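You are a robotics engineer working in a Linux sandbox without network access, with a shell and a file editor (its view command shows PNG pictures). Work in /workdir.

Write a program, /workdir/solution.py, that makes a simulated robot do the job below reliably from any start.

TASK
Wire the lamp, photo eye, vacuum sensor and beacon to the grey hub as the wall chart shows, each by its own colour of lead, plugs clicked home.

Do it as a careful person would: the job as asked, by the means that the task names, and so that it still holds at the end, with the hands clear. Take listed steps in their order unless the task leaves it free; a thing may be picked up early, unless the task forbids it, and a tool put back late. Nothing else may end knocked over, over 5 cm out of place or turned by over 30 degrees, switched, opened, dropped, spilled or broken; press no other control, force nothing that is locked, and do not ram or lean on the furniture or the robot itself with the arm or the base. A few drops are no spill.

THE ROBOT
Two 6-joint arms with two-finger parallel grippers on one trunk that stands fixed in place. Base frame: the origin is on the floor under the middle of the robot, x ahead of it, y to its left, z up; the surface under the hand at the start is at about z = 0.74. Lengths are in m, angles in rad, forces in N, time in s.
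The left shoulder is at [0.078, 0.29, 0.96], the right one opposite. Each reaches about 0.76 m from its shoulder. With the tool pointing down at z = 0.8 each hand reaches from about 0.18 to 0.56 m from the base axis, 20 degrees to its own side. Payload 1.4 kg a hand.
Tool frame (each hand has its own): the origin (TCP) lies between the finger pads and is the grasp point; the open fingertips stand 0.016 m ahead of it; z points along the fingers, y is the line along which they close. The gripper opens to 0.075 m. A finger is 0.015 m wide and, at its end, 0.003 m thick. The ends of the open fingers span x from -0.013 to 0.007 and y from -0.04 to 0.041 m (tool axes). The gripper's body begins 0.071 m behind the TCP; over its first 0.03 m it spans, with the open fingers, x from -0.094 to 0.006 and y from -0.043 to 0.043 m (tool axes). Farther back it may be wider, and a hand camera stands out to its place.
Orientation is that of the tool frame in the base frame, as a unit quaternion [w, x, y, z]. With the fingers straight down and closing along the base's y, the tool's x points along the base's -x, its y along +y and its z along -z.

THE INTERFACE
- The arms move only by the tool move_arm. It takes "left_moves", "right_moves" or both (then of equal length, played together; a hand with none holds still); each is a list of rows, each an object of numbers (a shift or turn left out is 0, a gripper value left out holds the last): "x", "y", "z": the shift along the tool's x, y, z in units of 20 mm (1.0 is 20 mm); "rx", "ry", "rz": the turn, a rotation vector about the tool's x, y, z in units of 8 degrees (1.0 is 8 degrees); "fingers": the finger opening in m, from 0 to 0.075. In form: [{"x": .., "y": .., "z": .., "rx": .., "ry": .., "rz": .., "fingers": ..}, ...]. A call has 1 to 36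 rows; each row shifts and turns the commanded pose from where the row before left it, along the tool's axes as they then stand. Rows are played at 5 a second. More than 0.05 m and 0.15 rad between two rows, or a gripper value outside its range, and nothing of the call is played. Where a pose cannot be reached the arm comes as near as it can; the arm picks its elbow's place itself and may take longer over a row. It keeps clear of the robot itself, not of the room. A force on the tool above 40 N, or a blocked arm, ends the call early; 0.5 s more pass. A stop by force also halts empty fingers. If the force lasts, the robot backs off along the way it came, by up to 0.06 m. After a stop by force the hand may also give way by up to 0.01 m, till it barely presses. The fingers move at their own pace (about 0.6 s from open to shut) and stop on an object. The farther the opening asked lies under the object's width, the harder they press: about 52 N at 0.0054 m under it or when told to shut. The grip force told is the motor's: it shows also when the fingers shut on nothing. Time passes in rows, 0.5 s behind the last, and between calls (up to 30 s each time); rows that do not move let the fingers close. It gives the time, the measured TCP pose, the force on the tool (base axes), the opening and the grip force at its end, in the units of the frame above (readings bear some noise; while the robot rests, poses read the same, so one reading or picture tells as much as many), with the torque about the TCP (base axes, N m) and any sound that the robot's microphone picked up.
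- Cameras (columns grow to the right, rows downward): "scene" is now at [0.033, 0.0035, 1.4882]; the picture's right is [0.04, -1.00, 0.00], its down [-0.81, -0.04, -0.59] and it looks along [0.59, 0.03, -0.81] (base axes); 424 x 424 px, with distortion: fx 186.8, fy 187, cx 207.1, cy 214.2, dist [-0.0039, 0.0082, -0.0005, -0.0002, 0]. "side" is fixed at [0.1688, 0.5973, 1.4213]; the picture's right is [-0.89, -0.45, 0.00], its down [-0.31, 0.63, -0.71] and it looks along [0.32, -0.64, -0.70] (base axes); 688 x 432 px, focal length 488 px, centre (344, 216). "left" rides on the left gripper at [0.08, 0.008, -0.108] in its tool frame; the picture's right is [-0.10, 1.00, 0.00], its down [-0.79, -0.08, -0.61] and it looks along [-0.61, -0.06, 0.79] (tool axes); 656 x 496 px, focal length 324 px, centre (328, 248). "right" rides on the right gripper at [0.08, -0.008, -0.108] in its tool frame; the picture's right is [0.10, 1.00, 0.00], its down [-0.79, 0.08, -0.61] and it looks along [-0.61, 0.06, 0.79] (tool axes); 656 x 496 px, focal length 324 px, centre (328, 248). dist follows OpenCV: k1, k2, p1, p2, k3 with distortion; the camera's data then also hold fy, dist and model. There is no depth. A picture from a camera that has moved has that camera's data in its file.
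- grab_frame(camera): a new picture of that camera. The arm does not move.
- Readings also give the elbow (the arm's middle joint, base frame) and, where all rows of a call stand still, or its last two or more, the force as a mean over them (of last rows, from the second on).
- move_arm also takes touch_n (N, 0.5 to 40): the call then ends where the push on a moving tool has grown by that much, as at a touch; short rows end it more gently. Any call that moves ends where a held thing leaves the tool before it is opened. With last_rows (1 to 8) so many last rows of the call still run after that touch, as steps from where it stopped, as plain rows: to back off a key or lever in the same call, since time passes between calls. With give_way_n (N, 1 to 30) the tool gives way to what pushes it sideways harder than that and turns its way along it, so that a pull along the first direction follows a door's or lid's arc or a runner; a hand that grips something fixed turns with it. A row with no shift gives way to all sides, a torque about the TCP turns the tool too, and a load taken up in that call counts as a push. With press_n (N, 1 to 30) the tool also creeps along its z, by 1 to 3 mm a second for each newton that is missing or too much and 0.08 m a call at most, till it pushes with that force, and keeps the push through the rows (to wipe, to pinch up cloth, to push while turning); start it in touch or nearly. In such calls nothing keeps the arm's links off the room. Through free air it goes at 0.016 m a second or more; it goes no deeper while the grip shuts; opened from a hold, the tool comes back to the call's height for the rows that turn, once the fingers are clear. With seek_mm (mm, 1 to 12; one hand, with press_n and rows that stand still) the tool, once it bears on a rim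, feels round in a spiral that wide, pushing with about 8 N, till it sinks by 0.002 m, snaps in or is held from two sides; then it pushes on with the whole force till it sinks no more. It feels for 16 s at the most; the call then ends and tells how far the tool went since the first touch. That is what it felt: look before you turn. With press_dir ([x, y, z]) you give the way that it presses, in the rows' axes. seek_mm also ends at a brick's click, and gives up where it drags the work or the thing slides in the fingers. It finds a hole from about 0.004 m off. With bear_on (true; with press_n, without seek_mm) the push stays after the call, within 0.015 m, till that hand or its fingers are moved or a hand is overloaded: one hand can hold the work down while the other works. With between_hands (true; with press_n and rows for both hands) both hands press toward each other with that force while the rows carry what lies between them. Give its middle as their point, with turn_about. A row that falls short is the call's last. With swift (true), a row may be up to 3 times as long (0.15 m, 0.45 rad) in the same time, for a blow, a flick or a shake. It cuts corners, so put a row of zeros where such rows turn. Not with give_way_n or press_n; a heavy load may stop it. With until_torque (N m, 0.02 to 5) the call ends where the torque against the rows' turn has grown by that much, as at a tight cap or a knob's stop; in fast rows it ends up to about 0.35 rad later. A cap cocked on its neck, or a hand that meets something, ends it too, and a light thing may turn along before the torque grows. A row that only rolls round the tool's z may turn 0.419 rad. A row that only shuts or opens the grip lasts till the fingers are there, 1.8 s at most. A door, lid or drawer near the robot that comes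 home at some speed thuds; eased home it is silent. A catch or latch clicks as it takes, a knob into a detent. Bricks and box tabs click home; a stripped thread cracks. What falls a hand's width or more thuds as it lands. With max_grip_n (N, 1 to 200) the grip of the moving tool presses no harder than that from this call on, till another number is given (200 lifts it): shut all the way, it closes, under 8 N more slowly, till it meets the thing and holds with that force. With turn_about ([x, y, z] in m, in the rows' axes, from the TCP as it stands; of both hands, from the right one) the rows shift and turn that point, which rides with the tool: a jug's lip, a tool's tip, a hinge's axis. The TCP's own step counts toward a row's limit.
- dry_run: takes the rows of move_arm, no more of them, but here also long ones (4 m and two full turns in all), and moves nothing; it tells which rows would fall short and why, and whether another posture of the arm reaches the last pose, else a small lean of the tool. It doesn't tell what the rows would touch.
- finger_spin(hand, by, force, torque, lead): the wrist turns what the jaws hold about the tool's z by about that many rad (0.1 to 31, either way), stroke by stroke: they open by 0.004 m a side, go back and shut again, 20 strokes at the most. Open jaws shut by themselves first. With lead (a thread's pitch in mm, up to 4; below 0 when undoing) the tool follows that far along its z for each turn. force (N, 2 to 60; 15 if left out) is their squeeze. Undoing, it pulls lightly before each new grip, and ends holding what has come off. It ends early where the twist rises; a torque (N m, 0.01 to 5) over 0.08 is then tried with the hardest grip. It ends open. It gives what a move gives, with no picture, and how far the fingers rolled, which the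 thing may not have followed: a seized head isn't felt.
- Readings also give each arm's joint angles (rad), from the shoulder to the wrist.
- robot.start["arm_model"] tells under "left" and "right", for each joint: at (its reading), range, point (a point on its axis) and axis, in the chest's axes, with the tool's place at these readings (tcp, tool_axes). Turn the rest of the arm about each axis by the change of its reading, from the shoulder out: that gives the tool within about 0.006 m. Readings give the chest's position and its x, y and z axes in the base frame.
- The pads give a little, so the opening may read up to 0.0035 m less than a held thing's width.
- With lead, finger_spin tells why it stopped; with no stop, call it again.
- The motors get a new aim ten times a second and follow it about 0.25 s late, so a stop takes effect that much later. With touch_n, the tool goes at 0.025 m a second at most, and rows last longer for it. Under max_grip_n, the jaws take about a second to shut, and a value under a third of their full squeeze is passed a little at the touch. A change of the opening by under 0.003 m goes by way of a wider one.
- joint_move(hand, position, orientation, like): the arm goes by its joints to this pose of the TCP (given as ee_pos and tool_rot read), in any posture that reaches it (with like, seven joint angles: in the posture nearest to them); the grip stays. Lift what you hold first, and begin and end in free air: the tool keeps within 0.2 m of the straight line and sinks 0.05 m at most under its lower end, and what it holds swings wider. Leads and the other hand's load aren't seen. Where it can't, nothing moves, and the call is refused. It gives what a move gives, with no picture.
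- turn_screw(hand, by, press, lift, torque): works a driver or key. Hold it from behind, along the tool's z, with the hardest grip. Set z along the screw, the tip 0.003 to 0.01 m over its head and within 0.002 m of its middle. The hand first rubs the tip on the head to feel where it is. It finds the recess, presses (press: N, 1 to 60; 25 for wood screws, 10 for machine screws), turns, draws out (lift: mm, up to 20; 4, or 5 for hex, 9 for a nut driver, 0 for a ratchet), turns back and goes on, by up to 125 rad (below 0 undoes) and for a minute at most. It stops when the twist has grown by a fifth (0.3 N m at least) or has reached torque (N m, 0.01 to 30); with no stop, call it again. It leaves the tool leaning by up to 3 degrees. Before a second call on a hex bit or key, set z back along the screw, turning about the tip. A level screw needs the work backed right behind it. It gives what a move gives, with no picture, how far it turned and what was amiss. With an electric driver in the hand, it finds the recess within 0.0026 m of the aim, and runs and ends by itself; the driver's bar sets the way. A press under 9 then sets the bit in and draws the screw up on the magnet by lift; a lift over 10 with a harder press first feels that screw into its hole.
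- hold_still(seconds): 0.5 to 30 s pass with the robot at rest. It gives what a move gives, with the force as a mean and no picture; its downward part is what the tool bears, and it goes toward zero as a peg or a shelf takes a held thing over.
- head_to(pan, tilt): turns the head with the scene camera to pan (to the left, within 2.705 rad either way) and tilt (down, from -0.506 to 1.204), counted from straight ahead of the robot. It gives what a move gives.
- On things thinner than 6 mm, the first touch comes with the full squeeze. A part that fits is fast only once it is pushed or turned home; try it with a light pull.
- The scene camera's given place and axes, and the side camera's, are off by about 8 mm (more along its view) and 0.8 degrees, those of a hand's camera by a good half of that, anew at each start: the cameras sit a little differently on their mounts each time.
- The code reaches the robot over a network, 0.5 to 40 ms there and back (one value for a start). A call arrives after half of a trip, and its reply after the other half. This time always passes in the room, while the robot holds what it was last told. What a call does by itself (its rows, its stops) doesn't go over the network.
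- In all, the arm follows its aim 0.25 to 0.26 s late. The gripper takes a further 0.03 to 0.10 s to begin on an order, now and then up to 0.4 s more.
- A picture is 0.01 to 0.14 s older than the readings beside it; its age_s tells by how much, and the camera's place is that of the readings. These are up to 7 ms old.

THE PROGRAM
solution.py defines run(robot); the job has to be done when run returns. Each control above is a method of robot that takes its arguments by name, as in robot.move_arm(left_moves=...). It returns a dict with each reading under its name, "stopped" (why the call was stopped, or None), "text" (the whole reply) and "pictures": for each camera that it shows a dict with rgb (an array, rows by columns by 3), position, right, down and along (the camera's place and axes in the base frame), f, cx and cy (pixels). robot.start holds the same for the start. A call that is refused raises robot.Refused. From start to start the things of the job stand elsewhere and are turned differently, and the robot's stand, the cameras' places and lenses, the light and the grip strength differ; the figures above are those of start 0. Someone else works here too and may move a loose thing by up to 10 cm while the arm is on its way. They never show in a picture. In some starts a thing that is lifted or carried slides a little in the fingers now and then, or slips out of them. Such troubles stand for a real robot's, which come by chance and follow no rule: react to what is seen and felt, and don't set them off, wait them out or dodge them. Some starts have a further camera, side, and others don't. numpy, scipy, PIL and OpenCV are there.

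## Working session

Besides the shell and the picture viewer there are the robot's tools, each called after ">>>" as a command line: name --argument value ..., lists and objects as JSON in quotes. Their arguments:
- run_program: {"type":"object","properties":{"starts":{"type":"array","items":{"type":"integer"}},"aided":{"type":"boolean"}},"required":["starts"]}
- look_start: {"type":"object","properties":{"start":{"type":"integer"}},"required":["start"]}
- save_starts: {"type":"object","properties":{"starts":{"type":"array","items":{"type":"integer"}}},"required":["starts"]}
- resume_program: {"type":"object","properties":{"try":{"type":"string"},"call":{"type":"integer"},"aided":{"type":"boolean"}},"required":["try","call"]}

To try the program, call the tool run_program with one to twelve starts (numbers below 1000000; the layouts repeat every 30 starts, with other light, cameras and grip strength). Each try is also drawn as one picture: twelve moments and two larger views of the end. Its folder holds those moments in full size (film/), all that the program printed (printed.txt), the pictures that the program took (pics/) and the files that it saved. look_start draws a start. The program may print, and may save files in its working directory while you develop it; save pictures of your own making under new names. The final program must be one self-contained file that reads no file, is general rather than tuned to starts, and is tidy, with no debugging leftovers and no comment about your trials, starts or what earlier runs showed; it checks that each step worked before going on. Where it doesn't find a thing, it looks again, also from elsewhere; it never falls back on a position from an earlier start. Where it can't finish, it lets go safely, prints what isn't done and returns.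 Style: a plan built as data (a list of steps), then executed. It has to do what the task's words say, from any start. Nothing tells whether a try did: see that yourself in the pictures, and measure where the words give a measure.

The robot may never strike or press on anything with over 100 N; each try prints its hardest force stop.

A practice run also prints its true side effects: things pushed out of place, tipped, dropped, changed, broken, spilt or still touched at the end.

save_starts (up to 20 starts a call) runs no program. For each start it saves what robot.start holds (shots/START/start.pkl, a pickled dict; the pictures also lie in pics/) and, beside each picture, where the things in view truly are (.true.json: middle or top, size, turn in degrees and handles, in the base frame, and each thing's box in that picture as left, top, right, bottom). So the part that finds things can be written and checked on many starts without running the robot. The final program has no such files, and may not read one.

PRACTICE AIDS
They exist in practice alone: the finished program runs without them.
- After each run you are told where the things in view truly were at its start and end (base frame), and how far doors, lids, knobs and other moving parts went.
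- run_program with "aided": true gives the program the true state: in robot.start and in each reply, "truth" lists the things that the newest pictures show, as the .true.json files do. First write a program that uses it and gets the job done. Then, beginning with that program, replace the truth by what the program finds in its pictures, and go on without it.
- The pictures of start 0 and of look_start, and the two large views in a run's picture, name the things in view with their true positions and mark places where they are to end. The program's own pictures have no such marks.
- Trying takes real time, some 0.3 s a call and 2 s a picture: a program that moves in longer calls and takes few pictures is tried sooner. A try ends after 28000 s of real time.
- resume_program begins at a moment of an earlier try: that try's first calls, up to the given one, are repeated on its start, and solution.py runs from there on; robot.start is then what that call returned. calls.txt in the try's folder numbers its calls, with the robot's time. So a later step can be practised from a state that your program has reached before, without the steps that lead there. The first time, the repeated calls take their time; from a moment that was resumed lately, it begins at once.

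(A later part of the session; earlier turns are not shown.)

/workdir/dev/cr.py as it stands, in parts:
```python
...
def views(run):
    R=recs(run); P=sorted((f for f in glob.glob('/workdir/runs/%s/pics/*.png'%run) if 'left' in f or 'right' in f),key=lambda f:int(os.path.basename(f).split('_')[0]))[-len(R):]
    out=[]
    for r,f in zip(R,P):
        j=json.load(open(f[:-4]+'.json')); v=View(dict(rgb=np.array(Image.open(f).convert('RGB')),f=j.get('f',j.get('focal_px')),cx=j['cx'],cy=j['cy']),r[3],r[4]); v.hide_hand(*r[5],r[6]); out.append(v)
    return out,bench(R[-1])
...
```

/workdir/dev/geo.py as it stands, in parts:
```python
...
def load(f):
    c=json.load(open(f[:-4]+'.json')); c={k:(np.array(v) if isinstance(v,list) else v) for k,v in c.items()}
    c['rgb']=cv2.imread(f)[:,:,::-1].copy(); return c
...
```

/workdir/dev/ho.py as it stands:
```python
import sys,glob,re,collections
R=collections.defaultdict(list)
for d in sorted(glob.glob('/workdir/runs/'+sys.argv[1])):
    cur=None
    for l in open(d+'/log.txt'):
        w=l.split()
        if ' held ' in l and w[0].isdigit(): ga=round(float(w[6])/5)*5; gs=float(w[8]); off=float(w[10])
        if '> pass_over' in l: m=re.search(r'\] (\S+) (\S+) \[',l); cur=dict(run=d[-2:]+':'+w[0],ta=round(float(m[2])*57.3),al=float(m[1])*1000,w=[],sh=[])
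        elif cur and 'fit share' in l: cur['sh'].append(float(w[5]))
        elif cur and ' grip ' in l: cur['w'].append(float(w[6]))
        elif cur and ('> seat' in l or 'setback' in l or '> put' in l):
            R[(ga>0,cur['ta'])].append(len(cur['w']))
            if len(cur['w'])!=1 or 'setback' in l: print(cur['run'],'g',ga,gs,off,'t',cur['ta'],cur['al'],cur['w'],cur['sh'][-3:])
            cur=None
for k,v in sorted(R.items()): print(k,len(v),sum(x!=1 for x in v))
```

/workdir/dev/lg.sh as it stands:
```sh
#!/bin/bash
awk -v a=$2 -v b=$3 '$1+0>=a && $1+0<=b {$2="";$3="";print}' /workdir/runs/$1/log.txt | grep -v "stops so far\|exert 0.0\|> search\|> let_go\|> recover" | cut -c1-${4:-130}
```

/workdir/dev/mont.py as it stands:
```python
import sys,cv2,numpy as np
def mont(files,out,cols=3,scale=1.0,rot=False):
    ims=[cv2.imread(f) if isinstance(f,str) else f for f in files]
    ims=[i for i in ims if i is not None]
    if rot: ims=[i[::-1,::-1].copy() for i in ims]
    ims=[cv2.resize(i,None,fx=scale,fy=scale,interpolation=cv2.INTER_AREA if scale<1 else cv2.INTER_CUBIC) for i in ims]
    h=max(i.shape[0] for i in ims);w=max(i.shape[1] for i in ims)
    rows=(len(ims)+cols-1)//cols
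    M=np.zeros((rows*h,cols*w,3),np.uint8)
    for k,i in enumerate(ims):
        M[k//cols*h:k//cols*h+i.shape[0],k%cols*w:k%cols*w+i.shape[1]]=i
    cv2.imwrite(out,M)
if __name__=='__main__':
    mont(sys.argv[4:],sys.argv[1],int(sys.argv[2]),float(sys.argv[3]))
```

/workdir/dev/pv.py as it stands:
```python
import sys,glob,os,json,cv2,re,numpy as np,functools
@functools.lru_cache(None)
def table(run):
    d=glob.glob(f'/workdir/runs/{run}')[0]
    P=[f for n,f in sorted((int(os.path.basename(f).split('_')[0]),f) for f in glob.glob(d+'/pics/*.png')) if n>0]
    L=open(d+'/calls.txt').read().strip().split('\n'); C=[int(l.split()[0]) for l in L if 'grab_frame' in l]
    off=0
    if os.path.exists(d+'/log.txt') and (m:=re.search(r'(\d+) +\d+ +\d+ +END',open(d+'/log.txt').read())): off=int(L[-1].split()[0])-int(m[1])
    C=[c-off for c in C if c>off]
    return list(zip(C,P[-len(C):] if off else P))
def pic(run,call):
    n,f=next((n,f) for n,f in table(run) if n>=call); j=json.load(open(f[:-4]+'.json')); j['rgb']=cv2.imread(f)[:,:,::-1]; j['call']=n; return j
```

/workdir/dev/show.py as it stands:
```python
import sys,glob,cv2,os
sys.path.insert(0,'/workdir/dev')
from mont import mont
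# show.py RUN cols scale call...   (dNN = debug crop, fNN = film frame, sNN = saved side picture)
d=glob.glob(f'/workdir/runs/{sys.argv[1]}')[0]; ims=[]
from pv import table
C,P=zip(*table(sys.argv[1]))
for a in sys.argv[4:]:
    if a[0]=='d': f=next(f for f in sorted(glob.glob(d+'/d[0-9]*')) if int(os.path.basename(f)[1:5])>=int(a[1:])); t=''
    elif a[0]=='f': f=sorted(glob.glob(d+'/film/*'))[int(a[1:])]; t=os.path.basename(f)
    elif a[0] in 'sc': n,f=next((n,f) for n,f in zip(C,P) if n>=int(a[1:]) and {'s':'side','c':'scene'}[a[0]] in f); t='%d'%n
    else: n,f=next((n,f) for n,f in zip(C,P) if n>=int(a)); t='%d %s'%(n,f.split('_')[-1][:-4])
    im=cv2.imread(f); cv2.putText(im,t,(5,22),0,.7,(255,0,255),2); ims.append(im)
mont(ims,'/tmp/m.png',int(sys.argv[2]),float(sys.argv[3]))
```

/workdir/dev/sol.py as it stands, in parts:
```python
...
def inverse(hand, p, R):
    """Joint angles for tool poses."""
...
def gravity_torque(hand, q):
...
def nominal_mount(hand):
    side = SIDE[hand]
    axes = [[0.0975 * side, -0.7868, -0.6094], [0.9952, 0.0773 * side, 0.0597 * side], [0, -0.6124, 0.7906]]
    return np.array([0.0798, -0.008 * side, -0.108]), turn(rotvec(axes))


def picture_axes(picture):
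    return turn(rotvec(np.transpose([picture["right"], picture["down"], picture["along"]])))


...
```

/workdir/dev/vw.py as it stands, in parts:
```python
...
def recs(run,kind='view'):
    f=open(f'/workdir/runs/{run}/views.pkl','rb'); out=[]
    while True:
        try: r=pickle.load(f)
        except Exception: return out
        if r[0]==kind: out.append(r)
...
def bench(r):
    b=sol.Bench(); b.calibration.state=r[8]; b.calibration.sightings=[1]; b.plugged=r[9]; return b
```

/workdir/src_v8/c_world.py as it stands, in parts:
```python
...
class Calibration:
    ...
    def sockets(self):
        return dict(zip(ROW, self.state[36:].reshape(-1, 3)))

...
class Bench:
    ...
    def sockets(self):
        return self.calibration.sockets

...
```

View /tmp/m.png

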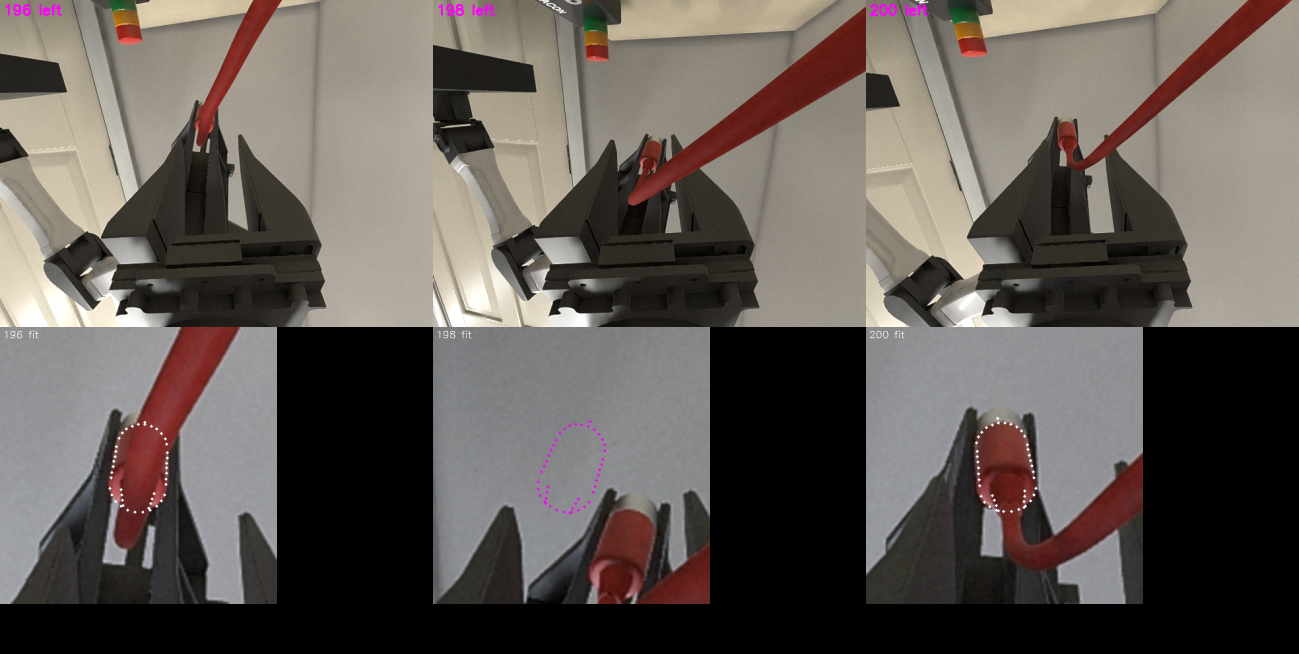

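```bash
cd /workdir; awk '$1>=191 && $1<=207' runs/040_start40/wrench.txt | cut -c1-170; cd dev; python3 - <<'EOT'
from sol import *
from pv import pic
np.set_printoptions(precision=3,suppress=True)
for c in (196,198,200):
    P=pic('040_start40',c); pl,ax=nominal_mount('left'); R=picture_axes(P)@ax.T; q=inverse('left',P['position']-R@pl,R); print(q,gravity_torque('left',q),P.get('age_s'),R[:,0],R[:,2])
EOT
grep " cal " ../runs/040_start40/log.txt | tail -2 | cut -c1-120
```

```text
191 1 0.218 0.606 0.0 1.401 0.716 0.97 -1.105 0.2165 0.5955 1.3997 0.7157 0.9578 -1.1124 1.1 0.6 -0.7 -0.03 0.04 -0.03 0.0131
193 -1 0.408 0.803 0.0 1.009 0.499 0.522 -0.665 0.414 0.8229 0.9809 0.5283 0.5095 -0.6775 -5.4 1.0 -1.5 -0.02 0.01 0.02 0.04
194 -1 0.428 0.843 0.0 1.105 0.347 0.524 -0.653 0.4311 0.8549 1.1168 0.3364 0.5215 -0.6509 1.4 1.2 1.5 -0.01 0.05 0.02 0.04
195 -1 0.457 0.878 0.0 1.108 0.276 0.538 -0.613 0.4613 0.8876 1.1137 0.2673 0.5432 -0.6067 -0.5 0.8 0.3 0.01 0.05 -0.01 0.04
197 -1 0.445 1.222 0.0 0.412 0.871 0.442 -0.845 0.442 1.2272 0.4152 0.8896 0.4321 -0.8488 -3.1 0.8 -0.9 -0.04 -0.01 0.01 0.04
199 -1 0.483 0.789 0.0 1.389 -0.035 0.67 -0.463 0.4886 0.7441 1.4158 -0.0647 0.6809 -0.4528 5.1 -1.4 -0.9 0.01 0.01 -0.03 0.04
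201 -1 0.478 0.791 0.0 1.309 0.087 0.609 -0.555 0.4758 0.8037 1.3007 0.0971 0.6015 -0.5616 -2.0 0.0 0.7 -0.01 -0.02 0.04 0.04
202 -1 0.475 0.852 0.0 1.248 0.161 0.571 -0.599 0.4709 0.8645 1.2364 0.1791 0.5629 -0.6107 -4.4 1.7 -0.1 0.01 -0.02 0.01 0.04
203 -1 0.494 0.892 0.0 1.199 0.175 0.572 -0.586 0.4999 0.9071 1.1786 0.186 0.5805 -0.5848 -2.7 0.8 -0.4 -0.04 -0.01 -0.03 0.04
204 -1 0.499 0.899 0.0 1.18 0.175 0.576 -0.583 0.5047 0.908 1.174 0.1793 0.5866 -0.5805 -2.9 1.8 -0.3 0.01 -0.04 -0.05 0.04
205 -1 0.497 0.904 0.0 1.169 0.175 0.586 -0.588 0.5047 0.908 1.174 0.1793 0.5866 -0.5805 -1.38 1.49 -0.18 -0.02 0.0 -0.06 0.0126
206 1 0.218 0.604 0.0 1.403 0.723 0.956 -1.105 0.2165 0.5955 1.3997 0.7157 0.9578 -1.1124 1.55 0.29 0.11 -0.02 0.03 -0.01 0.0301
207 1 0.162 0.541 0.0 1.401 0.841 0.939 -1.159 0.1593 0.5249 1.3935 0.8484 0.9293 -1.1663 2.0 1.1 0.1 -0.05 0.0 -0.02 0.0301
[ 0.456  0.879  1.102  0.278  0.539 -0.611] [ 0.    12.088  5.705  0.949  0.304 -0.   ] 0.067 [ 0.004  0.326 -0.945] [-0.022 -0.945 -0.326]
[ 0.446  1.226  0.403  0.877  0.443 -0.843] [ 0.    13.245  5.444  0.697  0.405 -0.003] 0.069 [ 0.016  0.347 -0.938] [-0.16  -0.925 -0.345]
[ 0.483  0.791  1.386 -0.033  0.67  -0.463] [ 0.    11.48   5.59   1.082  0.237 -0.   ] 0.082 [-0.041  0.334 -0.942] [ 0.098 -0.936 -0.337]
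 909  1242  1138  cal [-3.7 -0.2  0.5  2.3 -2.1 -4.3] [ 0.06 -0.07  0.71  0.95  0.19] [ 0.5  0.2 -0.6] [ 0.26 -0.26  0.0
 909  1242  1138  cal [ 3.2 -1.1 -0.  -4.6  0.3 -1.7] [ 0.1  -0.12  0.43  0.76  0.18] [ 0.3 -0.4  0.2] [-0.21 -0.48 -0.0
```

```bash
cd /workdir/dev; cat vw.py | head -20; python3 - <<'EOT'
from vw import *
np.set_printoptions(precision=3,suppress=True)
for r in recs('040_start40'):
    if r[1] in (192,196,198,200):
        b=bench(r); top=b.sockets['beacon']+sol.TOWER+[0,0,.08]; l=(top-r[3])@r[4]; print(r[1],r[5][0],l[:2]/l[2]*324+[328,248],r[8][:6],r[8][18:24])
import pickle
f=open('../runs/040_start40/views.pkl','rb')
while 1:
    r=pickle.load(f)
    if r[0]=='fit' and 190<r[1]<201: print(r[1],r[2]['centre'],r[3]['centre'])
    if r[1]>201: break
EOT
```

```text
import sys,pickle,numpy as np
sys.path.insert(0,'/workdir/dev')
from pv import pic
import sol
def recs(run,kind='view'):
    f=open(f'/workdir/runs/{run}/views.pkl','rb'); out=[]
    while True:
        try: r=pickle.load(f)
        except Exception: return out
        if r[0]==kind: out.append(r)
def view(run,r):
    v=sol.View(pic(run,r[1]),r[3],r[4]); v.hide_hand(*r[5],r[6]); return v
def bench(r):
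    b=sol.Bench(); b.calibration.state=r[8]; b.calibration.sightings=[1]; b.plugged=r[9]; return b
192 [ 0.54  -0.104  0.917] [1778.008 -395.931] [-0.061 -0.004  0.005  0.035 -0.038 -0.075] [ 0.053 -0.018 -0.002 -0.075  0.007 -0.029]
196 [ 0.545 -0.045  0.935] [192.806 101.604] [-0.061 -0.004  0.005  0.035 -0.038 -0.075] [ 0.053 -0.018 -0.002 -0.075  0.007 -0.029]
198 [ 0.555 -0.049  0.931] [215.987 102.704] [-0.061 -0.004  0.005  0.035 -0.038 -0.075] [ 0.053 -0.018 -0.002 -0.075  0.007 -0.029]
200 [ 0.536 -0.045  0.909] [181.253 137.907] [-0.061 -0.004  0.005  0.035 -0.038 -0.075] [ 0.053 -0.018 -0.002 -0.075  0.007 -0.029]
192 [ 0.544 -0.08   0.913] [ 0.543 -0.08   0.915]
192 [ 0.543 -0.076  0.916] [ 0.543 -0.077  0.914]
196 [ 0.543 -0.081  0.916] [ 0.542 -0.079  0.914]
198 [ 0.543 -0.081  0.916] [ 0.543 -0.081  0.916]
200 [ 0.543 -0.081  0.916] [ 0.532 -0.075  0.899]
```

```bash
cd /workdir; python3 dev/ho.py '040*'; grep -h "on robot" runs/040_start{121,151,81}/log.txt | awk '{$2="";$3="";print}' | cut -c1-130 | sed -n '1,2p;8,9p;15,16p'; dev/lg.sh 040_start67 480 580 110 | grep "grasp\|held"; cd dev; python3 show.py 040_start121 3 .66 527 529 727 ; cp /tmp/m.png /tmp/a.png;  python3 show.py 040_start81 3 .66 d178 d199 d220; cp /tmp/m.png /tmp/b.png; python3 show.py 040_start101 3 .66 576 578 584; python3 mont.py /tmp/m.png 1 1 /tmp/a.png /tmp/b.png /tmp/m.png
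```

```text
531   on robot ('red', array([186., 136., 810.])) ('red', array([186., 92., 820.]))
545   on robot ('red', array([186., 136., 810.])) ('red', array([186., 94., 825.]))
520   on robot ('red', array([186., 111., 812.])) ('red', array([186., 70., 810.]))
573   on robot ('red', array([186., 108., 815.])) ('red', array([186., 68., 815.]))
662   on robot ('yellow', array([186., 94., 812.])) ('yellow', array([186., 94., 812.]))
693   on robot
486   held left a -53.4 s -2.7 off -3.8 w 12.9
495   grasp left cost 1.7 s 17.5 open 27 a -90 roll -16 [0.429 0.148 0.751]
505   held left a -64.6 s 20.0 off -6.6 w 12.6
512   grasp left cost 0.9 s 17.5 open 27 a -90 roll 0 [0.424 0.174 0.754]
521   held left a -67.8 s 19.0 off -4.9 w 12.9
528   grasp left cost 0.9 s 17.5 open 27 a -90 roll 0 [0.405 0.169 0.75 ]
538   held left a -67.5 s 19.3 off -6.5 w 12.6
545   grasp left cost 3.6 s 14.5 open 27 a -90 roll 0 [0.417 0.165 0.75 ]
554   held left a -70.2 s 15.1 off -2.6 w 12.9
563   grasp left cost 1.5 s 17.5 open 27 a -90 roll -16 [0.443 0.16 0.749]
574   held left a -81.2 s 19.1 off -3.0 w 12.9
576   held left a -81.9 s 19.4 off -2.5 w 12.9Traceback (most recent call last):
  File "/workdir/dev/ho.py", line 7, in <module>
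    if ' held ' in l and w[0].isdigit(): ga=round(float(w[6])/5)*5; gs=float(w[8]); off=float(w[10])
                                                  ~~~~~^^^^^^
ValueError: could not convert string to float: "'stopped"
```

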